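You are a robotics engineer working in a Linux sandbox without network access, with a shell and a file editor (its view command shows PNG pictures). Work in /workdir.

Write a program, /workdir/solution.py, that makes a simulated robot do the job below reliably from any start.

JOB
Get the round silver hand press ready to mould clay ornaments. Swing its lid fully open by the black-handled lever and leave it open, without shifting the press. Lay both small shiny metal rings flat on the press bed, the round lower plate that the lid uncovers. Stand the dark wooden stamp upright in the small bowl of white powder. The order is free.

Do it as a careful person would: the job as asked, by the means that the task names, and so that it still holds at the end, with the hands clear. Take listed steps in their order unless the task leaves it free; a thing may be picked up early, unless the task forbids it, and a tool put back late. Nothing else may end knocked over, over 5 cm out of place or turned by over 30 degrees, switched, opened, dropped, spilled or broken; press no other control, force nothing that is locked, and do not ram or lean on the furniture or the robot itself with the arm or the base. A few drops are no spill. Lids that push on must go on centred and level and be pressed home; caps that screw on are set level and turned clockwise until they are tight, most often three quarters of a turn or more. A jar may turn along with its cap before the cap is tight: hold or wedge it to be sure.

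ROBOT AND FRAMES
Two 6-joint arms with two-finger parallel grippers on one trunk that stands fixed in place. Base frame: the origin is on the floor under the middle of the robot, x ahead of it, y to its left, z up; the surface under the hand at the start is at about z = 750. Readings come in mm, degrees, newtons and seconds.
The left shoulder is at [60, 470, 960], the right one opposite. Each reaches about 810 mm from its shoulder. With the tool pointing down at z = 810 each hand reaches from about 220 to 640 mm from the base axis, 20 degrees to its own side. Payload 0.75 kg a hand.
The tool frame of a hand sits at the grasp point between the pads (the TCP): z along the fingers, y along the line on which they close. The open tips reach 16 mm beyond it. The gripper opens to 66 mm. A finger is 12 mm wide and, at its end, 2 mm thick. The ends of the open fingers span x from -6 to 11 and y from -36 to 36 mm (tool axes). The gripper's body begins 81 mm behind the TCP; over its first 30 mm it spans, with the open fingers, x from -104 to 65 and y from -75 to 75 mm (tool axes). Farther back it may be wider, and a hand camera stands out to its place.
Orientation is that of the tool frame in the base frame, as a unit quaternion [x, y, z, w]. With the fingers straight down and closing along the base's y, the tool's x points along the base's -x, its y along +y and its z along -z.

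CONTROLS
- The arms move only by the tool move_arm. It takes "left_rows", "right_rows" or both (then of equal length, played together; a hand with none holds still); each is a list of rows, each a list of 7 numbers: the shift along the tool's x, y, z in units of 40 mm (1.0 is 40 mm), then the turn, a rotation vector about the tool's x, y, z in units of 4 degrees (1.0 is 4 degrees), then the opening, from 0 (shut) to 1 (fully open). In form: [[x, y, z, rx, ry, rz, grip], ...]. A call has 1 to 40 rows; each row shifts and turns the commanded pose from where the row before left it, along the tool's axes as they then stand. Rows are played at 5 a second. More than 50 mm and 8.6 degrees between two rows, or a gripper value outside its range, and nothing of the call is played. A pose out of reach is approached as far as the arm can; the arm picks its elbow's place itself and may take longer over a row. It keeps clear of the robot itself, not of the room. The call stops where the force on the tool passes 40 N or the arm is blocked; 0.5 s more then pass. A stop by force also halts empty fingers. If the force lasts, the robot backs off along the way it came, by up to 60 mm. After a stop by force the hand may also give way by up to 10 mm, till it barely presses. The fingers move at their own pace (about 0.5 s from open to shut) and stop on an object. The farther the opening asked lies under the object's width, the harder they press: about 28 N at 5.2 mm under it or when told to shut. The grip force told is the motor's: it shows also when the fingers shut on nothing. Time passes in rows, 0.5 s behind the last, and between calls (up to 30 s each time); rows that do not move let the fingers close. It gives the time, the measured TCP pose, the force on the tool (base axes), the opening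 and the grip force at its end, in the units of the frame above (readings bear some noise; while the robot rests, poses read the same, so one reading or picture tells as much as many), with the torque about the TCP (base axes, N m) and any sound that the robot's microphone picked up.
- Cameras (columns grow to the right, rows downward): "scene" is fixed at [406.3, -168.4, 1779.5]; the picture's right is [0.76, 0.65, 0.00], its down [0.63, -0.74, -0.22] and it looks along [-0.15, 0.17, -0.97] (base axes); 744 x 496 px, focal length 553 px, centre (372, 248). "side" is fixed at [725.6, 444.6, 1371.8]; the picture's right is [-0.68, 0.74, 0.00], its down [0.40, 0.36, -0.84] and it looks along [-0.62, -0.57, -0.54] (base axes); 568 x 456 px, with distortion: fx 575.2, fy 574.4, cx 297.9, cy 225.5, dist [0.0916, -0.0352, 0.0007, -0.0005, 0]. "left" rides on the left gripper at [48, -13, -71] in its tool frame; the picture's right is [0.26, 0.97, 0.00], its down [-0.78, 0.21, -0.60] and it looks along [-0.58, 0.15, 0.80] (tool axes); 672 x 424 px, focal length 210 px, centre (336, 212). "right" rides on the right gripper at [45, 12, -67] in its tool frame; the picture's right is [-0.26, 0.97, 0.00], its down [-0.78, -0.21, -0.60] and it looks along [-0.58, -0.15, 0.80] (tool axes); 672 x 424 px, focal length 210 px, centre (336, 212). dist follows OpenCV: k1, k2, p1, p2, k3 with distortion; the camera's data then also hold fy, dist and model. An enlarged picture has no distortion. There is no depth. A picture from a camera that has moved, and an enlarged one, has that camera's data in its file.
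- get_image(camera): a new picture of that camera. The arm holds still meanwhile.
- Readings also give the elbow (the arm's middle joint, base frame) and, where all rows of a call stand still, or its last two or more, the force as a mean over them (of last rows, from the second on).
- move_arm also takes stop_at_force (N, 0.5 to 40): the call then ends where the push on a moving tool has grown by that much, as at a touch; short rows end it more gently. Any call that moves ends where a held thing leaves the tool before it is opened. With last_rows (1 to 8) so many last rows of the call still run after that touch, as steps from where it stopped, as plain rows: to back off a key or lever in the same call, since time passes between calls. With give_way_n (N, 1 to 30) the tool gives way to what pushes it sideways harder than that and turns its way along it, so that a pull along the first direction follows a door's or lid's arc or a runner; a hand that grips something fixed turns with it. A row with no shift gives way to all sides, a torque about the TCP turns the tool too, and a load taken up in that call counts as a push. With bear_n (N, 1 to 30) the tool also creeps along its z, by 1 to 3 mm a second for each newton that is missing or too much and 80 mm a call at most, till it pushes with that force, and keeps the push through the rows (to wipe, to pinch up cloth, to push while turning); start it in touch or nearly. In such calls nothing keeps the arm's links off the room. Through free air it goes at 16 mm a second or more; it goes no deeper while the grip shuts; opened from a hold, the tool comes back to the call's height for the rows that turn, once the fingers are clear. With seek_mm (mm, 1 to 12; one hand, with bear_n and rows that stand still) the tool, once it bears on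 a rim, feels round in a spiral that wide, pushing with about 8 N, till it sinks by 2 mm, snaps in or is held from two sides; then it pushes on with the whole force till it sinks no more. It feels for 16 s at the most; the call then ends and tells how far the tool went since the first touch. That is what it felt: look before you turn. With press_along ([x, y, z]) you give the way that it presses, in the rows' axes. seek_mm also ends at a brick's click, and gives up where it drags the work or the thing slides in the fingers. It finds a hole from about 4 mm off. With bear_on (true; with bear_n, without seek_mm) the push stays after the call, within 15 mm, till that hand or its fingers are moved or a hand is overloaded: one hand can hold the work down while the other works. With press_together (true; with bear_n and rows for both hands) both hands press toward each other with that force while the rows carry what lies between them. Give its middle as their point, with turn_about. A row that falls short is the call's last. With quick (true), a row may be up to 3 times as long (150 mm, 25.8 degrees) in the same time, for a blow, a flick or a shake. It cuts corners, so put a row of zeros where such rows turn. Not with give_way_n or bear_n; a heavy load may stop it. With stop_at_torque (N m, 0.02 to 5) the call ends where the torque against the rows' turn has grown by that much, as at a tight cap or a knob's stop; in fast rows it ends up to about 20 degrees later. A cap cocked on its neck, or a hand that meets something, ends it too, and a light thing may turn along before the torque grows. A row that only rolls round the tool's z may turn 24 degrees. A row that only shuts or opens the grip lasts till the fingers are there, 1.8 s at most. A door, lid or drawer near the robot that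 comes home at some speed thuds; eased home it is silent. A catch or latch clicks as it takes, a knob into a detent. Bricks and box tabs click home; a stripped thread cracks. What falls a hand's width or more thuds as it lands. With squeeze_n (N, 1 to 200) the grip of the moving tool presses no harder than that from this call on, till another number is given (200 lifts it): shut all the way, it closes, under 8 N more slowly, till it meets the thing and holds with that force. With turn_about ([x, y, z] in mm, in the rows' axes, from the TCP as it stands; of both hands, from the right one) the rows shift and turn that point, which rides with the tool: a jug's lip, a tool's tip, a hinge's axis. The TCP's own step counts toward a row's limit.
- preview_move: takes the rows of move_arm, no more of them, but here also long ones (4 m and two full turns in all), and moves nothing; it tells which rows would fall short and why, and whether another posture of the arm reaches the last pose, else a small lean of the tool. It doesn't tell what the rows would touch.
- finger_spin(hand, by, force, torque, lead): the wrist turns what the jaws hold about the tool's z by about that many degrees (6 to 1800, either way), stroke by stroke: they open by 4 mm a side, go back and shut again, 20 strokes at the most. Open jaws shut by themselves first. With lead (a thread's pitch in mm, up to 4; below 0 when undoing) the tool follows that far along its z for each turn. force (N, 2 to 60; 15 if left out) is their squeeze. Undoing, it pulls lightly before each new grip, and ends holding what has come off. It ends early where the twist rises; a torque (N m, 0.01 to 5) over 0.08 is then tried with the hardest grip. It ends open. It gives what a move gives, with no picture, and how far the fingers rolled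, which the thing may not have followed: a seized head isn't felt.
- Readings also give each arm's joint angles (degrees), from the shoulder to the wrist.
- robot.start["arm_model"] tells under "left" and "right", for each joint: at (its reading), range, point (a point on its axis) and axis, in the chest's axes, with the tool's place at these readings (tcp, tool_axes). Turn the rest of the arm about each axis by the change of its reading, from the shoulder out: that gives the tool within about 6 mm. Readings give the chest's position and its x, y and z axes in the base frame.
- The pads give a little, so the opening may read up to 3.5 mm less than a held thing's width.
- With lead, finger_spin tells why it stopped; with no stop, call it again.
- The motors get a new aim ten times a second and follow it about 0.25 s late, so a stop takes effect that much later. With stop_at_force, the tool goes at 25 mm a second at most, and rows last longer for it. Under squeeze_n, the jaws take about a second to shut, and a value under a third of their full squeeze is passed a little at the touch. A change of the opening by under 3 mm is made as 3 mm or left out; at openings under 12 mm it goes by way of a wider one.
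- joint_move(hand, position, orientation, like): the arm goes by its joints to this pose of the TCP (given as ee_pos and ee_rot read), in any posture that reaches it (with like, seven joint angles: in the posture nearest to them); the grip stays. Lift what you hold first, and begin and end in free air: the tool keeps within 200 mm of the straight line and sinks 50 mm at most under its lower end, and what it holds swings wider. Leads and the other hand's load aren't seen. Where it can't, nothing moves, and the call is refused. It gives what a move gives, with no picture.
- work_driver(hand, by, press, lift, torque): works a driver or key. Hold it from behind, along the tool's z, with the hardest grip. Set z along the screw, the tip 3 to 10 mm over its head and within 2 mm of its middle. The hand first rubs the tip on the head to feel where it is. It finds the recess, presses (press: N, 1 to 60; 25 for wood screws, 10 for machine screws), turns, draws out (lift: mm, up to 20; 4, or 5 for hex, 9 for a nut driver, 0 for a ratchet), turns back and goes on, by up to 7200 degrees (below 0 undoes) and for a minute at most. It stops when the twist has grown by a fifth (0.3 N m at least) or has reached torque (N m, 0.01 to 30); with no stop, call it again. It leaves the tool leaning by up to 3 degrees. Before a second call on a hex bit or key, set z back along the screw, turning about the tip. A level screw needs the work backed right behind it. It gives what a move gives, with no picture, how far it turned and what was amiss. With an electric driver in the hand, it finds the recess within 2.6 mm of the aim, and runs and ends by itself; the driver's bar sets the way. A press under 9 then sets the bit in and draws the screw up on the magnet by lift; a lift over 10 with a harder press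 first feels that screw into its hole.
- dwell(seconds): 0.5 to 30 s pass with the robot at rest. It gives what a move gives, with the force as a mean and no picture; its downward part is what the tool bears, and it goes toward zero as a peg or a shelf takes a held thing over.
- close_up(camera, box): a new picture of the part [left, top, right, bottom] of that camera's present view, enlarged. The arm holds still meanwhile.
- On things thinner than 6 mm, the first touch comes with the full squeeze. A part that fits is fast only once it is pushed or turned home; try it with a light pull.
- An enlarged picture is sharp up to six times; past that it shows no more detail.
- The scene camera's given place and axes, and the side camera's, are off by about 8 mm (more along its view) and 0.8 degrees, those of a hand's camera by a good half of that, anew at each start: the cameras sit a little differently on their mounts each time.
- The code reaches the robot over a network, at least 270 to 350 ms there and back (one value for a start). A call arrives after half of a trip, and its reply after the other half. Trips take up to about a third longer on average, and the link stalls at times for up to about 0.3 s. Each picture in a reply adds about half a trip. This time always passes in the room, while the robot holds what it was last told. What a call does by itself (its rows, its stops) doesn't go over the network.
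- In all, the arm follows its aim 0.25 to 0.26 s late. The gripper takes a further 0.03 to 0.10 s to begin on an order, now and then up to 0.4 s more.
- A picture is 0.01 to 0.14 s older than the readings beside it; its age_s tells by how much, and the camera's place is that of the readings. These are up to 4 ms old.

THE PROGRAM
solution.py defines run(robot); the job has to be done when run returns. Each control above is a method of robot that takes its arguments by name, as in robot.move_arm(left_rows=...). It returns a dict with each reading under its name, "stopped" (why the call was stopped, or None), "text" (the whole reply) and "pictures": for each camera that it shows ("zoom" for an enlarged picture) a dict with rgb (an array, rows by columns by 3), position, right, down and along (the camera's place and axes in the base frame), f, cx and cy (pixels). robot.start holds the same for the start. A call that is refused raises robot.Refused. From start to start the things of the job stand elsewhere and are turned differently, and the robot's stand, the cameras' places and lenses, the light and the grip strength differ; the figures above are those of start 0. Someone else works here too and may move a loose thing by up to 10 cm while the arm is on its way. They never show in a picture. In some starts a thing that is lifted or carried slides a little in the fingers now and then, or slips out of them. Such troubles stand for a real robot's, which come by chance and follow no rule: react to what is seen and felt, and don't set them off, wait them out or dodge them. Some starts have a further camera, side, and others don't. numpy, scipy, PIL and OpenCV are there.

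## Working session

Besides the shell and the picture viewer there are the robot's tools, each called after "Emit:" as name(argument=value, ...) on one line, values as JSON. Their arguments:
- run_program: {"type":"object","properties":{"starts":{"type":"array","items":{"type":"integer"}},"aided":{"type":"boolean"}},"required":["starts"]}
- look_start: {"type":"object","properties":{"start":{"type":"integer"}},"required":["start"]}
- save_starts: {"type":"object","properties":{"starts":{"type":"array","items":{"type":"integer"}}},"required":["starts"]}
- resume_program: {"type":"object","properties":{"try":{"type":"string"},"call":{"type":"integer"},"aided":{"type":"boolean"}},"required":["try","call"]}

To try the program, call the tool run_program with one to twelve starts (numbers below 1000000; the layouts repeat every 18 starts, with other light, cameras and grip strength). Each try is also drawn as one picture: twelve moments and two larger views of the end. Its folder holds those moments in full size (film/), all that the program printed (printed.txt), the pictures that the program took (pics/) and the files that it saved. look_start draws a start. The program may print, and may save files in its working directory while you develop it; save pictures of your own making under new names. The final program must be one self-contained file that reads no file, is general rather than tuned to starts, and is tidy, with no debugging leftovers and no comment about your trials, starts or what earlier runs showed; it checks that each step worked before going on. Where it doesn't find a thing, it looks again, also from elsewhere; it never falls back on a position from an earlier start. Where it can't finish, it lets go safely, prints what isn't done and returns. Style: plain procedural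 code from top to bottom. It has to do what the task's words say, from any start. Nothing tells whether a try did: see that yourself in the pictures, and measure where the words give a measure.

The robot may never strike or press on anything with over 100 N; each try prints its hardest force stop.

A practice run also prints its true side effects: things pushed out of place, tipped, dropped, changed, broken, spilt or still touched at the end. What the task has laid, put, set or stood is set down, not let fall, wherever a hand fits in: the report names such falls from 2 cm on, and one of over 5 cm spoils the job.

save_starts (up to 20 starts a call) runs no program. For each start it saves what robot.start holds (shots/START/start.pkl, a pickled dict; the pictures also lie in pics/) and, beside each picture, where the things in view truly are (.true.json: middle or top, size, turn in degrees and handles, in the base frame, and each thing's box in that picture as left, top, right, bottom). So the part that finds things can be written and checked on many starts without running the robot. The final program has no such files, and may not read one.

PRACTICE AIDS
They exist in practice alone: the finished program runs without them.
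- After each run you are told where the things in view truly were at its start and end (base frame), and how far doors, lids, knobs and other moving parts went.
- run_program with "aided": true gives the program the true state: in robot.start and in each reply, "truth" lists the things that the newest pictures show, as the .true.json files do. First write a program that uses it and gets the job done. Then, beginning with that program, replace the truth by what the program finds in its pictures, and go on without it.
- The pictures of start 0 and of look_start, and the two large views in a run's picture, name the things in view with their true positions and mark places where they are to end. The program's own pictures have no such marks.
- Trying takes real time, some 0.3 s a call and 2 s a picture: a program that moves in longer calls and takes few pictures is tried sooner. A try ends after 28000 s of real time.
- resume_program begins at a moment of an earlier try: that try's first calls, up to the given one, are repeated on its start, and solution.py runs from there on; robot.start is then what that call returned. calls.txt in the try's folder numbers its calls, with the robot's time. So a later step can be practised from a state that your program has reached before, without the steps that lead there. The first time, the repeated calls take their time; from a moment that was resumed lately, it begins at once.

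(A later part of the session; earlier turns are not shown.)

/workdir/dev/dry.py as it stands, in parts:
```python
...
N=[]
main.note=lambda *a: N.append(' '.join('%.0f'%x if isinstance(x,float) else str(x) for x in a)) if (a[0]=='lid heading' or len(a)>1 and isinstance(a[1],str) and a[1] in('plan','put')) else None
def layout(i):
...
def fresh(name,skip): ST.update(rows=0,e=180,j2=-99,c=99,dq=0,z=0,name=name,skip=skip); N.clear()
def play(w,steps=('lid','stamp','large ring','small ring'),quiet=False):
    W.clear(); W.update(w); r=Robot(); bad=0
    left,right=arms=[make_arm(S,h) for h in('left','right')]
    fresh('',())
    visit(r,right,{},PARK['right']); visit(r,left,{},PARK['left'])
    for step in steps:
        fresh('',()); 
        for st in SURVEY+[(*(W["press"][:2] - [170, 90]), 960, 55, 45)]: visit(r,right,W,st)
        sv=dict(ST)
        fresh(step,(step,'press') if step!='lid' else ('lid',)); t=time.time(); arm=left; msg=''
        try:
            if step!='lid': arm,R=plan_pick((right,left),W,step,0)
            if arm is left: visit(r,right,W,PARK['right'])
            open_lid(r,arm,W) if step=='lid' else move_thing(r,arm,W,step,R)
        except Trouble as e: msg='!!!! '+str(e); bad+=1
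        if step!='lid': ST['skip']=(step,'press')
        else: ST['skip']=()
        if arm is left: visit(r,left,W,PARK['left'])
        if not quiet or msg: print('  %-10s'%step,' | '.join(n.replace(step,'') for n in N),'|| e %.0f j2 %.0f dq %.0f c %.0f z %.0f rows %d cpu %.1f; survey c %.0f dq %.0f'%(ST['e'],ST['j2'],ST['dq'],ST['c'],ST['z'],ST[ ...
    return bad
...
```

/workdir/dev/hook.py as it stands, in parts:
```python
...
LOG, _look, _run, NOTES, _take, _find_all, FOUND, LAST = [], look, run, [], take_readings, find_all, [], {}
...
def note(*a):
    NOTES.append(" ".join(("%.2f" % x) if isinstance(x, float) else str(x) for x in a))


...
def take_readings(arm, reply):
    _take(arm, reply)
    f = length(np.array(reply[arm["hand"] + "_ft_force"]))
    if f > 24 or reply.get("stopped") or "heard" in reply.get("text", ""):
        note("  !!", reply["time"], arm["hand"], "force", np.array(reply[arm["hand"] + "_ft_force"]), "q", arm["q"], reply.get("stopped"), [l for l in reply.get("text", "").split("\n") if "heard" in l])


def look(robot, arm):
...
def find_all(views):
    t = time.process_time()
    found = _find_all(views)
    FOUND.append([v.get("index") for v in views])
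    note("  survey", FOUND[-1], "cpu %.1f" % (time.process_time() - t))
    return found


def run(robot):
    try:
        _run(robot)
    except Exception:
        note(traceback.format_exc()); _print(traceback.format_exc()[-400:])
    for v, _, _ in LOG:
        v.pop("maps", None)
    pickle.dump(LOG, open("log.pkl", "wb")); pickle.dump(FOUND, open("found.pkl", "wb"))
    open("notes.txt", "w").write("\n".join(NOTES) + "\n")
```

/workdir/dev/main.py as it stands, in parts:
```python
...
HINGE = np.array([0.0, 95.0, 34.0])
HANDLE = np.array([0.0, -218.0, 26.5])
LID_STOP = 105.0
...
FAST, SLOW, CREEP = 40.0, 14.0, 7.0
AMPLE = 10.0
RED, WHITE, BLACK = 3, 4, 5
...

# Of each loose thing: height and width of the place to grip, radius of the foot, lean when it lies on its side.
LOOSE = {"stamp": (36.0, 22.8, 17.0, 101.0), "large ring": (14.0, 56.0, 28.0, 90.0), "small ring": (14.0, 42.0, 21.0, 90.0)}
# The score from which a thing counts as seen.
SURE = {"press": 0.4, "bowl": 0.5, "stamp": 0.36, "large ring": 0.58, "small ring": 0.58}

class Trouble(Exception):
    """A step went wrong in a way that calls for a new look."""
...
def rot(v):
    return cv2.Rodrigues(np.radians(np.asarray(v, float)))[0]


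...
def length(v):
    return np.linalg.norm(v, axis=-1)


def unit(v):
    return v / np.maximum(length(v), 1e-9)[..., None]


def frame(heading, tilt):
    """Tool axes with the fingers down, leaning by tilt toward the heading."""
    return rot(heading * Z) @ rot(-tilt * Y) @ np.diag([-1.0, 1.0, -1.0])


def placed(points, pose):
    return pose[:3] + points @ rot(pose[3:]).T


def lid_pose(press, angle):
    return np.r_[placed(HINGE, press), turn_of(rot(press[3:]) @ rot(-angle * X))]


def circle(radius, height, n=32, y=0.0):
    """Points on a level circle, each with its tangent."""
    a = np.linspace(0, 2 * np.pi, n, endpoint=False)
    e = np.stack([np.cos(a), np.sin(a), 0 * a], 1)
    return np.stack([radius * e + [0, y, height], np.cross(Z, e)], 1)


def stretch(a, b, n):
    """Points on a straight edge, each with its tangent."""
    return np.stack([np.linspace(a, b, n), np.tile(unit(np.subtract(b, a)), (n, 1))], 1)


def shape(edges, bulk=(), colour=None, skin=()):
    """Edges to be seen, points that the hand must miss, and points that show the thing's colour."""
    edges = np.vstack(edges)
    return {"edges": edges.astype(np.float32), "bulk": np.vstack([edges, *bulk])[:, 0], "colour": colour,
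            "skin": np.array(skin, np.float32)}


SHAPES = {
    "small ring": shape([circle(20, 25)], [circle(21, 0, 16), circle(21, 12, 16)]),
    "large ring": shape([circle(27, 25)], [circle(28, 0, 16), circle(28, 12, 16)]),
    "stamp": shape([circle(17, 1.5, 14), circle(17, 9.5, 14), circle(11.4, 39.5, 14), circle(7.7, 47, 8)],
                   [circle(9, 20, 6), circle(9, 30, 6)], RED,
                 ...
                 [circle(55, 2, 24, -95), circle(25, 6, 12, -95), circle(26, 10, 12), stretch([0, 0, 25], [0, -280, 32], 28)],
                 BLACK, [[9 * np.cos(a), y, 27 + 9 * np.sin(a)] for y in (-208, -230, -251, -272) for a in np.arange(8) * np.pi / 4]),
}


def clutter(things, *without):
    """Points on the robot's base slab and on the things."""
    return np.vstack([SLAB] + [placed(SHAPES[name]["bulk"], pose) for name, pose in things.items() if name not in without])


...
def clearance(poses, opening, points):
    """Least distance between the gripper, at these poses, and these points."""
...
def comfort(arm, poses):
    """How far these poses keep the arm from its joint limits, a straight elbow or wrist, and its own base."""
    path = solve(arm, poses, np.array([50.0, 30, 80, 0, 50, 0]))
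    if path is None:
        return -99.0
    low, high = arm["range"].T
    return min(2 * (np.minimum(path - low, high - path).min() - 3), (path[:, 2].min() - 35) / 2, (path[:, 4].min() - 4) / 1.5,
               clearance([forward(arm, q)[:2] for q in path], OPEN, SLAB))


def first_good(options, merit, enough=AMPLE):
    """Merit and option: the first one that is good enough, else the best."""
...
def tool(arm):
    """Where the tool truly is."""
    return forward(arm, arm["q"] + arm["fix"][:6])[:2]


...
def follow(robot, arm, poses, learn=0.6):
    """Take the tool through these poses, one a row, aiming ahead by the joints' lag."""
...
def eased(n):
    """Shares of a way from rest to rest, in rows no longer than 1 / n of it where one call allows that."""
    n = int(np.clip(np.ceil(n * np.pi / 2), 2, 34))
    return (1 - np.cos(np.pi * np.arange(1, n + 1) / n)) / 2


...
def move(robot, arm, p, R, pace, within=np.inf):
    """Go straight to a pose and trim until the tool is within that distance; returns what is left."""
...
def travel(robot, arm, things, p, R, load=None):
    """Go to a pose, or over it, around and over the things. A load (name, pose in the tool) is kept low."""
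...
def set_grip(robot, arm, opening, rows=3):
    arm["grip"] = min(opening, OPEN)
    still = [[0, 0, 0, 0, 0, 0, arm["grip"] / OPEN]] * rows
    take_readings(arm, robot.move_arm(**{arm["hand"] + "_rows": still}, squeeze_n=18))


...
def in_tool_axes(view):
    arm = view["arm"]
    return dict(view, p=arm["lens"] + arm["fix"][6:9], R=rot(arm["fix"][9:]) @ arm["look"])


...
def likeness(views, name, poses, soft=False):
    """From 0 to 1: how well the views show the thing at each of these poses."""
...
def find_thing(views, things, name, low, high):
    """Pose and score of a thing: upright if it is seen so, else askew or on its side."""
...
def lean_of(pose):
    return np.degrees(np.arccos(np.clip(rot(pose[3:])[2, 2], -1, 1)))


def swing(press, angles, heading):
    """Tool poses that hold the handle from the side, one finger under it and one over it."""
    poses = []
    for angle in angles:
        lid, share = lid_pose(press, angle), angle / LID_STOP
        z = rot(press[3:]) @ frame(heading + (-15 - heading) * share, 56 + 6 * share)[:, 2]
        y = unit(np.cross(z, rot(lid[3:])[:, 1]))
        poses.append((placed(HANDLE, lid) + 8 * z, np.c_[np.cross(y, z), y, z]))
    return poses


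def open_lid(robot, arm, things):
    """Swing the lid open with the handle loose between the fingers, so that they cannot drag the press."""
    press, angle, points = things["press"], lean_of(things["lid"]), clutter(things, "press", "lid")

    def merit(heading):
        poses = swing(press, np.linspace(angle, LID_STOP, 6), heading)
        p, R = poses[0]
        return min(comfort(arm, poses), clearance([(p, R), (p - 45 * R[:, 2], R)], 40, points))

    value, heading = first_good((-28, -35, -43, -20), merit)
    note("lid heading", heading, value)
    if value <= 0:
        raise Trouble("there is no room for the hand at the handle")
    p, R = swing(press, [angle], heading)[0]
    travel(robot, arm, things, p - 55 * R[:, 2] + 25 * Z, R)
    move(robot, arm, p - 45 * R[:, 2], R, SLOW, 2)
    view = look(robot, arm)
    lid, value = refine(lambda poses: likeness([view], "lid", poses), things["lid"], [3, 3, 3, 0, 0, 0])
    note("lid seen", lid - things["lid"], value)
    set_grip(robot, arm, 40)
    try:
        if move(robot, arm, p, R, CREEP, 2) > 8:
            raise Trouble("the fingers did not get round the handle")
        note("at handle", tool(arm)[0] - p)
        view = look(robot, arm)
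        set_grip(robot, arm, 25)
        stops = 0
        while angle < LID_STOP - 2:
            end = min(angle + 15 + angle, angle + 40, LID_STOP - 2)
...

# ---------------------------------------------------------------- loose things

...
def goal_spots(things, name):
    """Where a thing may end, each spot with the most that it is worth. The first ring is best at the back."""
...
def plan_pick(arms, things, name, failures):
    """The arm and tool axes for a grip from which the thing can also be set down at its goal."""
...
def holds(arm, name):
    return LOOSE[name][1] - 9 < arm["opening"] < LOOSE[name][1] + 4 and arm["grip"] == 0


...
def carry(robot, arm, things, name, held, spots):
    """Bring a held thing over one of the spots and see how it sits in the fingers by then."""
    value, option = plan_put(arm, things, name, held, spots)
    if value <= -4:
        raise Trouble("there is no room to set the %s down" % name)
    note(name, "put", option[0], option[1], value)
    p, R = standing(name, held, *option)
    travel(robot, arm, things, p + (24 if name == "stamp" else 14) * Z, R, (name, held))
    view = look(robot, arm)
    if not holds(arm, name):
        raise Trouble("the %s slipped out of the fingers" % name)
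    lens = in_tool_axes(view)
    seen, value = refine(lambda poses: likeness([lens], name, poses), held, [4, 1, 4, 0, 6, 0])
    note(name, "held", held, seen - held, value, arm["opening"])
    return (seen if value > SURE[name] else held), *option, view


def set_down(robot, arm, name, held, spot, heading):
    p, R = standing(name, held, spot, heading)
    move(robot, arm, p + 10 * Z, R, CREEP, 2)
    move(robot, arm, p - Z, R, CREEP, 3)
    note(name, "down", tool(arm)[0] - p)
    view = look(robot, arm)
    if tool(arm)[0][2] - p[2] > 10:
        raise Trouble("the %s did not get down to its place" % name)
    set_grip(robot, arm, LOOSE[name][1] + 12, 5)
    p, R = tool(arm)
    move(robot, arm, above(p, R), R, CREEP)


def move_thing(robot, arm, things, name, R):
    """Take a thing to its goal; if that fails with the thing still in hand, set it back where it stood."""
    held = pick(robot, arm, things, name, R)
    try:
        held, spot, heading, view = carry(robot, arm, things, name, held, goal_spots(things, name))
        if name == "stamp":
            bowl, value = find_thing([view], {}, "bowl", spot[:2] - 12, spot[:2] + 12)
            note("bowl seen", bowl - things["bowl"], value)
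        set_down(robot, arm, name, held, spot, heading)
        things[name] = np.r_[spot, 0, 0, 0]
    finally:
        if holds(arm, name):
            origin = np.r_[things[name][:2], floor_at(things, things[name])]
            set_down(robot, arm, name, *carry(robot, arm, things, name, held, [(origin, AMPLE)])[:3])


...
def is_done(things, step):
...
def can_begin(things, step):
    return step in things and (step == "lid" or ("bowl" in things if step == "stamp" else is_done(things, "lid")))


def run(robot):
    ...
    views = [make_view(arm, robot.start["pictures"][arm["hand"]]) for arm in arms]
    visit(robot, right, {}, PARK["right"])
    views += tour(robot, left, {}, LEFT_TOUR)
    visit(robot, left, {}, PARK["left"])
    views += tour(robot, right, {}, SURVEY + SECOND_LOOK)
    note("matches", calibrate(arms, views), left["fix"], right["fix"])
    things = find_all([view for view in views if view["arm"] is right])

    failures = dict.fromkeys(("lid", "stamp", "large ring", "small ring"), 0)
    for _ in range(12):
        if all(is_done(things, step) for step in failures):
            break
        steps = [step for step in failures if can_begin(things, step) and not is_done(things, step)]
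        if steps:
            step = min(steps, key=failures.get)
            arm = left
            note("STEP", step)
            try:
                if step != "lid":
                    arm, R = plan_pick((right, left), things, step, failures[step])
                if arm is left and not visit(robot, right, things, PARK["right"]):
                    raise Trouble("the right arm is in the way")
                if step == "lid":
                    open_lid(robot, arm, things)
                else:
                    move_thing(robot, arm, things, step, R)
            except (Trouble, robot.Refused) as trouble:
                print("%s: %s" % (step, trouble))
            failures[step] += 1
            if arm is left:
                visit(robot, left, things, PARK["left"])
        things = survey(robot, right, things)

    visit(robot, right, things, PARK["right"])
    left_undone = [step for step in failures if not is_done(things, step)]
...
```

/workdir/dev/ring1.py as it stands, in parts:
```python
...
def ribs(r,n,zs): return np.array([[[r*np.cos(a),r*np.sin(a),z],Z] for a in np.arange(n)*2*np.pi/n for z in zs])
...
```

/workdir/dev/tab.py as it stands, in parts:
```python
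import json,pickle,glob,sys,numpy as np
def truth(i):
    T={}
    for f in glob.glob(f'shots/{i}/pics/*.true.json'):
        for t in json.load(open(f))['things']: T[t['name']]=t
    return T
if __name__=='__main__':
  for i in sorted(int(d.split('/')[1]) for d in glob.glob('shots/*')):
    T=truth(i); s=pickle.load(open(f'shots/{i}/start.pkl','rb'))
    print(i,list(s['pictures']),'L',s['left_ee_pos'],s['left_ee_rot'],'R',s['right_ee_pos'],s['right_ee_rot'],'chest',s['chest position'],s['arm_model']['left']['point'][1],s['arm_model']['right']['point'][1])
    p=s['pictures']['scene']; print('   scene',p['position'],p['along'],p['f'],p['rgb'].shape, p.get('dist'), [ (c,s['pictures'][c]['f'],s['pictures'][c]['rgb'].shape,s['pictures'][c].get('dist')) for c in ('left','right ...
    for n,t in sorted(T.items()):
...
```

```bash
cd /workdir && cp dev/main.py dev/main_v2.py && python - <<'E'
import re
s=open('dev/main.py').read()
def rep(a,b,n=1):
    global s
    assert s.count(a)==n,(s.count(a),a)
    s=s.replace(a,b)
rep('''SURE = {"press": 0.4, "bowl": 0.5, "stamp": 0.36, "large ring": 0.58, "small ring": 0.58}''',
    '''SURE = {"press": 0.4, "handle": 0.5, "bowl": 0.5, "stamp": 0.36, "large ring": 0.38, "small ring": 0.38}''')
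rep('''# Of each loose thing''','''# Ways to hold the handle: the hand, and its heading and tilt with the lid shut and with the lid open.
HOLDS = [("left", (-30, 53), (-15, 62)), ("left", (-38, 53), (-15, 62)), ("right", (0, 56), (50, 82)),
         ("right", (20, 56), (50, 82)), ("right", (-20, 56), (50, 82))]

# Of each loose thing''')
rep('''def shape(edges,''','''def ribs(radius, height, n):
    """Points on the wall of a cylinder, each with the direction of the streaks that shiny metal shows there."""
    return np.stack([circle(radius, height, n)[:, 0], np.tile(Z, (n, 1))], 1)


def shape(edges,''')
rep('''    "small ring": shape([circle(20, 25)], [circle(21, 0, 16), circle(21, 12, 16)]),
    "large ring": shape([circle(27, 25)], [circle(28, 0, 16), circle(28, 12, 16)]),
''','''    "small ring": shape([circle(20, 25, 28), circle(20.5, 0, 16), ribs(21, 12.5, 14)]),
    "large ring": shape([circle(27, 25, 28), circle(27.5, 0, 16), ribs(28, 12.5, 14)]),
''')
rep('''                 BLACK, [[9 * np.cos(a), y, 27 + 9 * np.sin(a)] for y in (-208, -230, -251, -272) for a in np.arange(8) * np.pi / 4]),
''','''                 BLACK, [[9 * np.cos(a), y, 27 + 9 * np.sin(a)] for y in (-208, -230, -251, -272) for a in np.arange(8) * np.pi / 4]),
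    "handle": shape([stretch([3 * s, -208, 26 + 8.5 * s], [3 * s, -272, 27 + 8.5 * s], 12) for s in (-1, 1)], (), BLACK,
                    [[0, y, z] for y in range(-270, -205, 10) for z in (22, 27, 32)]),
''')
rep('''(path[:, 2].min() - 35) / 2,''','''(path[:, 2].min() - 48) / 1.4,''')
rep('HANDLE = np.array([0.0, -218.0, 26.5])','HANDLE = np.array([0.0, -216.0, 26.5])')
a=s.index('def swing('); b=s.index('# ---------------------------------------------------------------- loose things')
s=s[:a]+'''def swing(press, angles, hold):
    """Tool poses that hold the handle from the side, one finger under it and one over it."""
    hand, shut, wide = hold
    poses = []
    for angle in angles:
        lid = lid_pose(press, angle)
        z = rot(press[3:]) @ frame(*(shut + np.subtract(wide, shut) * angle / LID_STOP))[:, 2]
        y = unit(np.cross(z, rot(lid[3:])[:, 1])) * (1 if hand == "left" else -1)
        poses.append((placed(HANDLE, lid) + 8 * z, np.c_[np.cross(y, z), y, z]))
    return poses


def plan_lid(arms, things):
    """The arm, its hold and the angle to swing to; over the last degrees the lid sinks open by its own weight."""
    angle, points = lean_of(things["lid"]), clutter(things, "press", "lid")

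    def merit(option):
        arm, hold, end = option
        poses = swing(things["press"], np.linspace(angle, end, 6), hold)
        p, R = poses[0]
        return min(comfort(arm, poses), clearance([(p, R), (p - 45 * R[:, 2], R)], 40, points))

    value, option = first_good([(arm, hold, end) for end in (103, 101, 99) for hold in HOLDS for arm in arms
                                if arm["hand"] == hold[0] and end > angle], merit)
    if value <= 0:
        raise Trouble("no hand has the reach and the room to swing the lid")
    note("lid plan", option[1:], value)
    return option


def swing_to(robot, arm, press, hold, goal):
    """Swing the handle from where the hand is to this angle, in stages; bears with a few stops."""
    angles, stops = np.arange(LID_STOP), 0
    spots = np.array([p for p, _ in swing(press, angles, hold)])
    angle = angles[length(spots - tool(arm)[0]).argmin()]
    while angle != goal:
        end = np.clip(goal, angle - 40, min(2 * angle + 15, angle + 40))
        try:
            follow(robot, arm, swing(press, angle + (end - angle) * eased(abs(end - angle) / 3), hold))
            angle = end
            note("swing", angle, tool(arm)[0] - swing(press, [angle], hold)[0][0], arm["opening"])
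            view = look(robot, arm)
        except Trouble:
            stops += 1
            if stops > 1:
                raise
            angle = angles[length(spots - tool(arm)[0]).argmin()]


def open_lid(robot, arm, things, hold, end):
    """Swing the lid open with the handle loose between the fingers, so that they cannot drag the press."""
    press = things["press"]
    p, R = swing(press, [lean_of(things["lid"])], hold)[0]
    travel(robot, arm, things, p - 55 * R[:, 2] + 25 * Z, R)
    move(robot, arm, p - 45 * R[:, 2], R, SLOW, 2)
    seen = likeness([look(robot, arm)], "handle", things["lid"] + np.outer(range(-7, 8), np.r_[R[:, 1], 0, 0, 0]))
    note("handle seen", seen.argmax() - 7, seen.max())
    if seen.max() < SURE["handle"]:
        raise Trouble("the handle is not where it was")
    set_grip(robot, arm, 40)
    try:
        if move(robot, arm, p, R, CREEP, 2) > 8:
            raise Trouble("the fingers did not get round the handle")
        note("at handle", tool(arm)[0] - p)
        set_grip(robot, arm, 25)
        try:
            swing_to(robot, arm, press, hold, end)
            things["lid"] = lid_pose(press, LID_STOP)
        except Trouble:
            things["lid"] = lid_pose(press, 0)
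            swing_to(robot, arm, press, hold, 0)
            raise
    finally:
        for opening in (31, 37, 46):
            set_grip(robot, arm, opening, 1)
        p, R = tool(arm)
        move(robot, arm, p - 70 * R[:, 2], R, SLOW)
        view = look(robot, arm)


'''+s[b:]
rep('''    view = look(robot, arm)
    if not holds(arm, name):
        raise Trouble("the %s slipped out of the fingers" % name)
    lens = in_tool_axes(view)
''','''    lens = in_tool_axes(look(robot, arm))
    if not holds(arm, name):
        raise Trouble("the %s slipped out of the fingers" % name)
''')
rep('''    return (seen if value > SURE[name] else held), *option, view
''','''    return (seen if value > SURE[name] else held), *option


def bowl_is_below(robot, arm, things):
    """Find the bowl anew, if need be from higher up; tells whether the hand is still right over it."""
    old = things["bowl"]
    for rise in (0, 50):
        if rise:
            p, R = tool(arm)
            move(robot, arm, p + rise * Z, R, SLOW)
        pose, value = find_thing([look(robot, arm)], {}, "bowl", old[:2] - 110, old[:2] + 110)
        note("bowl seen", pose - old, value)
        if value > SURE["bowl"]:
            things["bowl"] = pose
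            return not rise and length(pose - old) < 6
    raise Trouble("the bowl is no longer where it was")
''')
rep('''        held, spot, heading, view = carry(robot, arm, things, name, held, goal_spots(things, name))
        if name == "stamp":
            bowl, value = find_thing([view], {}, "bowl", spot[:2] - 12, spot[:2] + 12)
            note("bowl seen", bowl - things["bowl"], value)
''','''        held, spot, heading = carry(robot, arm, things, name, held, goal_spots(things, name))
        if name == "stamp" and not bowl_is_below(robot, arm, things):
            held, spot, heading = carry(robot, arm, things, name, held, goal_spots(things, name))
''')
rep('[(origin, AMPLE)])[:3])','[(origin, AMPLE)]))')
rep('''    return step in things and (step == "lid" or ("bowl" in things if step == "stamp" else is_done(things, "lid")))
''','''    if step.endswith("ring"):
        return "large ring" in things and "small ring" in things and is_done(things, "lid")
    return step in things and (step == "lid" or "bowl" in things)
''')
rep('("lid", "stamp", "large ring", "small ring"), 0)','("lid", "large ring", "small ring", "stamp"), 0)')
rep('''                if step != "lid":
                    arm, R = plan_pick((right, left), things, step, failures[step])
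''','''                arm, *plan = plan_lid(arms, things) if step == "lid" else plan_pick((right, left), things, step, failures[step])
''')
rep('open_lid(robot, arm, things)\n','open_lid(robot, arm, things, *plan)\n')
rep('move_thing(robot, arm, things, step, R)\n','move_thing(robot, arm, things, step, *plan)\n')
open('dev/main.py','w').write(s)

h=open('dev/hook.py').read()
h=h.replace('''    NOTES.append(" ".join(("%.2f" % x) if isinstance(x, float) else str(x) for x in a))''','''    open("notes.txt", "a").write(" ".join(("%.2f" % x) if isinstance(x, float) else str(x) for x in a) + "\\n")''')
h=h.replace('''    open("notes.txt", "w").write("\\n".join(NOTES) + "\\n")\n''','').replace('''    open("notes.txt", "w").write("\\n".join(NOTES) + "\\n")''','')
h=h.replace('''    return found
''','''    for v, _, _ in LOG:
        v.pop("maps", None)
    return found
''')
h=h.replace('if f > 24 or','if f > 30 or')
open('dev/hook.py','w').write(h)

d=open('dev/dry.py').read()
d=d.replace("a[0]=='lid heading'","a[0]=='lid plan'").replace("steps=('lid','stamp','large ring','small ring')","steps=('lid','large ring','small ring','stamp')")
d=d.replace("if step!='lid': arm,R=plan_pick((right,left),W,step,0)","arm,*R=plan_lid(arms,W) if step=='lid' else plan_pick((right,left),W,step,0)")
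d=d.replace("open_lid(r,arm,W) if step=='lid' else move_thing(r,arm,W,step,R)","open_lid(r,arm,W,*R) if step=='lid' else move_thing(r,arm,W,step,*R)")
d=d.replace("N=[]\n","N=[]; main.likeness=lambda *a:np.ones(15); main.in_tool_axes=lambda v:v\n")
open('dev/dry.py','w').write(d)
E
tail -12 dev/hook.py; cd dev; (python dry.py 0 1 2 3 4 5 6 7 8 > d1.txt 2>&1 & python dry.py 9 10 11 12 13 14 15 16 17 > d2.txt 2>&1; wait); cut -c1-175 d1.txt d2.txt
```

```text
        v.pop("maps", None)
    return found


def run(robot):
    try:
        _run(robot)
    except Exception:
        note(traceback.format_exc()); _print(traceback.format_exc()[-400:])
    for v, _, _ in LOG:
        v.pop("maps", None)
    pickle.dump(LOG, open("log.pkl", "wb")); pickle.dump(FOUND, open("found.pkl", "wb"))
0
  lid         plan (('left', (-30, 53), (-15, 62)), 103) 16 || e 72 j2 53 dq 19 c 13 z 0 rows 192 cpu 0.1; survey c 99 dq 11 
  large ring  plan left 10 -130 12 |  put [437.  40. 771.] -49 10 || e 62 j2 52 dq 8 c 13 z 807 rows 204 cpu 0.6; survey c 99 dq 11 
  small ring  plan left 10 -102 12 |  put [375.  40. 771.] -29 10 || e 80 j2 41 dq 8 c 12 z 808 rows 199 cpu 0.3; survey c 99 dq 11 
  stamp       plan right 10 -2 12 |  put [ 317. -297.  760.] 34 10 || e 121 j2 16 dq 8 c 20 z 835 rows 119 cpu 0.1; survey c 99 dq 11 
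1
  lid         plan (('left', (-30, 53), (-15, 62)), 103) 13 || e 87 j2 45 dq 20 c 13 z 0 rows 193 cpu 0.1; survey c 99 dq 11 
  large ring  plan left 10 -144 12 |  put [437.  90. 771.] -45 10 || e 81 j2 41 dq 8 c 13 z 808 rows 213 cpu 0.8; survey c 99 dq 11 
  small ring  plan right 10 151 22 |  put [379.  59. 771.] 59 10 || e 65 j2 50 dq 18 c 12 z 808 rows 143 cpu 0.4; survey c 99 dq 11 
  stamp       plan right 10 61 12 |  put [ 419. -257.  760.] 31 10 || e 101 j2 31 dq 14 c 12 z 835 rows 114 cpu 0.1; survey c 28 dq 11 
2
  lid         plan (('left', (-30, 53), (-15, 62)), 103) 13 || e 87 j2 45 dq 20 c 13 z 0 rows 193 cpu 0.1; survey c 99 dq 11 
  large ring  plan left 10 -129 12 |  put [437.  90. 771.] -45 10 || e 74 j2 46 dq 8 c 11 z 808 rows 205 cpu 0.7; survey c 99 dq 11 
  small ring  plan left 10 -146 12 |  put [375.  90. 771.] -25 10 || e 92 j2 36 dq 8 c 13 z 808 rows 207 cpu 0.3; survey c 99 dq 11 
  stamp       plan right 10 48 12 |  put [ 316. -291.  760.] 35 10 || e 111 j2 21 dq 10 c 20 z 835 rows 112 cpu 0.1; survey c 99 dq 11 
3
  lid         plan (('right', (-20, 56), (50, 82)), 99) 8 || e 59 j2 48 dq 5 c 12 z 0 rows 140 cpu 0.2; survey c 99 dq 11 
On the way: reach (array([  33.,  -16.,   84., -360.,   16.,  -45.]), array([  63.,   34.,  128., -137.,   67.,   55.]))
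On the way: reach (array([  33.,  -16.,   86., -360.,   14.,  -47.]), array([  63.,   31.,  128., -135.,   67.,   57.]))
On the way: reach (array([  32.,  -16.,   91., -360.,   14.,  -48.]), array([  64.,   26.,  128., -133.,   67.,   58.]))
On the way: reach (array([  32.,  -16.,   97., -360.,   13.,  -48.]), array([  65.,   20.,  128., -132.,   67.,   59.]))
  large ring  plan right 10 13 22 |  put [479. -29. 771.] 46 10 || e 69 j2 49 dq 10 c 20 z 808 rows 123 cpu 0.6; survey c 52 dq 11 
  small ring  plan right 10 63 22 |  put [416. -10. 771.] 27 10 || e 75 j2 45 dq 8 c 12 z 808 rows 110 cpu 0.3; survey c 28 dq 11 
  stamp       plan right 10 46 12 |  put [ 395. -379.  760.] 15 10 || e 126 j2 15 dq 4 c 20 z 835 rows 118 cpu 0.1; survey c 28 dq 11 
4
  lid         plan (('left', (-30, 53), (-15, 62)), 103) 16 || e 72 j2 53 dq 19 c 13 z 0 rows 192 cpu 0.1; survey c 99 dq 11 
  large ring  plan right 10 123 22 |  put [429.  21. 771.] 53 10 || e 66 j2 50 dq 24 c 15 z 808 rows 130 cpu 0.6; survey c 99 dq 11 
  small ring  plan left 10 -65 12 |  put [385.  65. 771.] -26 10 || e 82 j2 39 dq 8 c 13 z 807 rows 194 cpu 0.4; survey c 28 dq 11 
  stamp       plan right 10 37 12 |  put [ 381. -382.  760.] 15 10 || e 110 j2 27 dq 10 c 20 z 837 rows 119 cpu 0.1; survey c 99 dq 11 
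5
  lid         plan (('right', (0, 56), (50, 82)), 103) 11 || e 66 j2 46 dq 5 c 13 z 0 rows 141 cpu 0.1; survey c 99 dq 11 
On the way: reach (array([  34.,  -16.,   88., -360.,   17.,  -43.]), array([  67.,   32.,  128., -139.,   67.,   54.]))
On the way: reach (array([  34.,  -16.,   91., -360.,   16.,  -45.]), array([  68.,   29.,  128., -137.,   67.,   56.]))
On the way: reach (array([  33.,  -16.,   95., -360.,   15.,  -46.]), array([  68.,   25.,  128., -136.,   67.,   57.]))
On the way: reach (array([  33.,  -16.,  101., -360.,   14.,  -47.]), array([  70.,   19.,  128., -134.,   67.,   58.]))
  large ring  plan right 10 82 12 |  put [429. -29. 771.] 50 10 || e 68 j2 48 dq 17 c 14 z 807 rows 121 cpu 0.2; survey c 47 dq 11 
  small ring  plan left 8 -25 2 |  put [379.  21. 771.] -55 10 || e 58 j2 50 dq 9 c 9 z 807 rows 209 cpu 0.7; survey c 28 dq 11 
  stamp       plan right 10 -3 12 |  put [ 385. -392.  760.] 13 10 || e 131 j2 13 dq 8 c 20 z 837 rows 120 cpu 0.1; survey c 94 dq 11 
6
  lid         plan (('left', (-30, 53), (-15, 62)), 103) 11 || e 63 j2 57 dq 20 c 13 z 0 rows 192 cpu 0.1; survey c 99 dq 11 
  large ring  plan right 10 7 30 |  put [479.  21. 771.] 50 10 || e 64 j2 52 dq 11 c 40 z 808 rows 131 cpu 1.8; survey c 99 dq 11 
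  small ring  plan left 10 -61 12 |  put [435.  65. 771.] -22 10 || e 70 j2 44 dq 8 c 14 z 807 rows 192 cpu 0.3; survey c 28 dq 11 
  stamp       plan right 10 31 12 |  put [ 385. -362.  760.] 18 10 || e 111 j2 26 dq 6 c 20 z 835 rows 114 cpu 0.1; survey c 99 dq 11 
7
  lid         plan (('right', (0, 56), (50, 82)), 103) 11 || e 66 j2 46 dq 5 c 13 z 0 rows 141 cpu 0.1; survey c 99 dq 11 
On the way: reach (array([  34.,  -16.,   88., -360.,   17.,  -43.]), array([  67.,   32.,  128., -139.,   67.,   54.]))
On the way: reach (array([  34.,  -16.,   91., -360.,   16.,  -45.]), array([  68.,   29.,  128., -137.,   67.,   56.]))
On the way: reach (array([  33.,  -16.,   95., -360.,   15.,  -46.]), array([  68.,   25.,  128., -136.,   67.,   57.]))
On the way: reach (array([  33.,  -16.,  101., -360.,   14.,  -47.]), array([  70.,   19.,  128., -134.,   67.,   58.]))
  large ring  plan right 10 139 22 |  put [437. -10. 771.] 51 10 || e 74 j2 46 dq 24 c 12 z 811 rows 140 cpu 0.3; survey c 47 dq 11 
  small ring  plan right 10 61 12 |  put [375. -10. 771.] 31 10 || e 73 j2 45 dq 11 c 14 z 808 rows 112 cpu 0.1; survey c 28 dq 11 
  stamp       plan right 10 44 12 |  put [ 379. -338.  760.] 22 10 || e 123 j2 20 dq 12 c 20 z 835 rows 113 cpu 0.1; survey c 28 dq 11 
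8
  lid         plan (('left', (-30, 53), (-15, 62)), 103) 13 || e 87 j2 45 dq 20 c 13 z 0 rows 193 cpu 0.1; survey c 99 dq 11 
  large ring  plan left 10 -68 12 |  put [437.  90. 771.] -45 10 || e 68 j2 50 dq 8 c 24 z 808 rows 201 cpu 0.8; survey c 99 dq 11 
  small ring  plan left 10 -99 12 |  put [375.  90. 771.] -25 10 || e 92 j2 35 dq 8 c 12 z 808 rows 189 cpu 0.2; survey c 99 dq 11 
  stamp       plan right 10 51 12 |  put [ 416. -300.  760.] 26 10 || e 111 j2 20 dq 8 c 20 z 837 rows 119 cpu 0.1; survey c 99 dq 11 
9
  lid         plan (('right', (0, 56), (50, 82)), 103) 11 || e 66 j2 46 dq 5 c 13 z 0 rows 141 cpu 0.1; survey c 99 dq 11 
On the way: reach (array([  34.,  -16.,   88., -360.,   17.,  -43.]), array([  67.,   32.,  128., -139.,   67.,   54.]))
On the way: reach (array([  34.,  -16.,   91., -360.,   16.,  -45.]), array([  68.,   29.,  128., -137.,   67.,   56.]))
On the way: reach (array([  33.,  -16.,   95., -360.,   15.,  -46.]), array([  68.,   25.,  128., -136.,   67.,   57.]))
On the way: reach (array([  33.,  -16.,  101., -360.,   14.,  -47.]), array([  70.,   19.,  128., -134.,   67.,   58.]))
  large ring  plan right 8 139 22 |  put [437. -10. 771.] 51 10 || e 74 j2 46 dq 24 c 7 z 811 rows 141 cpu 0.8; survey c 47 dq 11 
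  small ring  plan right 10 61 12 |  put [375. -10. 771.] 31 10 || e 73 j2 45 dq 11 c 14 z 807 rows 114 cpu 0.1; survey c 28 dq 11 
  stamp       plan right 10 43 12 |  put [ 301. -371.  760.] -28 10 || e 127 j2 17 dq 12 c 20 z 837 rows 121 cpu 0.1; survey c 28 dq 11 
10
  lid         plan (('left', (-30, 53), (-15, 62)), 99) 10 || e 79 j2 49 dq 21 c 13 z 0 rows 190 cpu 0.2; survey c 99 dq 11 
  large ring  plan right 7 13 30 |  put [433.  63. 771.] 55 7 || e 62 j2 53 dq 10 c 12 z 807 rows 129 cpu 3.2; survey c 99 dq 11 
  small ring  plan left 10 -63 12 |  put [485. 115. 771.] 10 10 || e 66 j2 47 dq 9 c 13 z 832 rows 201 cpu 0.5; survey c 28 dq 11 
  stamp       plan right 10 62 12 |  put [ 435. -333.  760.] 20 10 || e 101 j2 32 dq 8 c 20 z 837 rows 131 cpu 0.1; survey c 99 dq 11 
11
  lid         plan (('left', (-30, 53), (-15, 62)), 103) 16 || e 72 j2 53 dq 19 c 13 z 0 rows 192 cpu 0.1; survey c 99 dq 11 
  large ring  plan right 10 100 22 |  put [429.  21. 771.] 53 10 || e 66 j2 50 dq 24 c 30 z 808 rows 124 cpu 0.6; survey c 99 dq 11 
  small ring  plan left 10 -149 22 |  put [366.  40. 771.] -55 10 || e 84 j2 43 dq 8 c 13 z 808 rows 214 cpu 0.4; survey c 28 dq 11 
  stamp       plan right 10 42 12 |  put [ 381. -344.  760.] 21 10 || e 121 j2 17 dq 9 c 20 z 837 rows 114 cpu 0.1; survey c 99 dq 11 
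12
  lid         plan (('left', (-30, 53), (-15, 62)), 103) 11 || e 63 j2 57 dq 20 c 13 z 0 rows 192 cpu 0.1; survey c 99 dq 11 
  large ring  plan left 10 -65 12 |  put [479.  59. 771.] -44 10 || e 62 j2 50 dq 7 c 14 z 808 rows 197 cpu 0.8; survey c 99 dq 11 
  small ring  plan left 10 -57 12 |  put [416.  40. 771.] -0 10 || e 66 j2 48 dq 9 c 15 z 808 rows 182 cpu 0.2; survey c 99 dq 11 
  stamp       plan right 10 46 12 |  put [ 366. -291.  760.] 30 10 || e 117 j2 22 dq 7 c 13 z 837 rows 110 cpu 0.1; survey c 99 dq 11 
13
  lid         plan (('right', (0, 56), (50, 82)), 103) 11 || e 66 j2 46 dq 5 c 13 z 0 rows 141 cpu 0.1; survey c 99 dq 11 
On the way: reach (array([  34.,  -16.,   88., -360.,   17.,  -43.]), array([  67.,   32.,  128., -139.,   67.,   54.]))
On the way: reach (array([  34.,  -16.,   91., -360.,   16.,  -45.]), array([  68.,   29.,  128., -137.,   67.,   56.]))
On the way: reach (array([  33.,  -16.,   95., -360.,   15.,  -46.]), array([  68.,   25.,  128., -136.,   67.,   57.]))
On the way: reach (array([  33.,  -16.,  101., -360.,   14.,  -47.]), array([  70.,   19.,  128., -134.,   67.,   58.]))
  large ring  plan right 10 95 12 |  put [429. -29. 771.] 50 10 || e 68 j2 48 dq 20 c 14 z 808 rows 129 cpu 0.2; survey c 47 dq 11 
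  small ring  plan left 10 -146 12 |  put [385.  15. 771.] -29 10 || e 68 j2 46 dq 9 c 11 z 881 rows 241 cpu 0.5; survey c 28 dq 11 
  stamp       plan right 10 -32 12 |  put [ 380. -330.  760.] 24 10 || e 129 j2 15 dq 8 c 20 z 836 rows 128 cpu 0.1; survey c 94 dq 11 
14
  lid         plan (('left', (-30, 53), (-15, 62)), 99) 10 || e 79 j2 49 dq 21 c 13 z 0 rows 190 cpu 0.2; survey c 99 dq 11 
  large ring  plan left 10 -64 12 |  put [487.  90. 771.] -42 10 || e 68 j2 47 dq 8 c 25 z 808 rows 201 cpu 0.7; survey c 99 dq 11 
  small ring  plan left 10 -55 12 |  put [425.  90. 771.] -21 10 || e 82 j2 40 dq 7 c 18 z 808 rows 176 cpu 0.1; survey c 99 dq 11 
  stamp       plan right 10 56 12 |  put [ 384. -248.  760.] 34 10 || e 107 j2 26 dq 8 c 20 z 836 rows 115 cpu 0.1; survey c 99 dq 11 
15
  lid         plan (('left', (-30, 53), (-15, 62)), 103) 16 || e 72 j2 53 dq 19 c 13 z 0 rows 192 cpu 0.1; survey c 99 dq 11 
  large ring  plan right 10 80 22 |  put [429.  21. 771.] 53 10 || e 66 j2 50 dq 21 c 20 z 807 rows 120 cpu 0.6; survey c 99 dq 11 
  small ring  plan left 10 -128 12 |  put [385.  65. 771.] -26 10 || e 80 j2 43 dq 8 c 13 z 808 rows 217 cpu 0.3; survey c 28 dq 11 
  stamp       plan right 10 -2 12 |  put [ 353. -255.  760.] 36 10 || e 121 j2 17 dq 9 c 20 z 835 rows 119 cpu 0.1; survey c 99 dq 11 
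16
  lid         plan (('right', (0, 56), (50, 82)), 103) 11 || e 66 j2 46 dq 5 c 13 z 0 rows 141 cpu 0.1; survey c 99 dq 11 
On the way: reach (array([  34.,  -16.,   88., -360.,   17.,  -43.]), array([  67.,   32.,  128., -139.,   67.,   54.]))
On the way: reach (array([  34.,  -16.,   91., -360.,   16.,  -45.]), array([  68.,   29.,  128., -137.,   67.,   56.]))
On the way: reach (array([  33.,  -16.,   95., -360.,   15.,  -46.]), array([  68.,   25.,  128., -136.,   67.,   57.]))
On the way: reach (array([  33.,  -16.,  101., -360.,   14.,  -47.]), array([  70.,   19.,  128., -134.,   67.,   58.]))
  large ring  plan right 10 83 12 |  put [429. -29. 771.] 50 10 || e 68 j2 48 dq 15 c 12 z 807 rows 122 cpu 0.2; survey c 47 dq 11 
  small ring  plan right 10 150 12 |  put [366. -10. 771.] 6 10 || e 69 j2 48 dq 16 c 18 z 808 rows 146 cpu 0.2; survey c 28 dq 11 
  stamp       plan right 10 47 12 |  put [ 394. -391.  760.] 13 10 || e 130 j2 16 dq 11 c 20 z 837 rows 120 cpu 0.1; survey c 28 dq 11 
17
  lid         plan (('right', (-20, 56), (50, 82)), 99) 8 || e 59 j2 48 dq 5 c 12 z 0 rows 140 cpu 0.2; survey c 99 dq 11 
On the way: reach (array([  33.,  -16.,   84., -360.,   16.,  -45.]), array([  63.,   34.,  128., -137.,   67.,   55.]))
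On the way: reach (array([  33.,  -16.,   86., -360.,   14.,  -47.]), array([  63.,   31.,  128., -135.,   67.,   57.]))
On the way: reach (array([  32.,  -16.,   91., -360.,   14.,  -48.]), array([  64.,   26.,  128., -133.,   67.,   58.]))
On the way: reach (array([  32.,  -16.,   97., -360.,   13.,  -48.]), array([  65.,   20.,  128., -132.,   67.,   59.]))
  large ring  plan right 10 -2 22 |  put [479. -29. 771.] 46 10 || e 69 j2 49 dq 9 c 12 z 820 rows 136 cpu 0.6; survey c 52 dq 11 
  small ring  plan right 10 65 22 |  put [416. -10. 771.] 27 10 || e 65 j2 52 dq 10 c 12 z 820 rows 121 cpu 0.3; survey c 28 dq 11 
  stamp       plan right 10 -24 12 |  put [ 441. -247.  760.] 30 10 || e 108 j2 27 dq 6 c 20 z 836 rows 126 cpu 0.1; survey c 28 dq 11 
```

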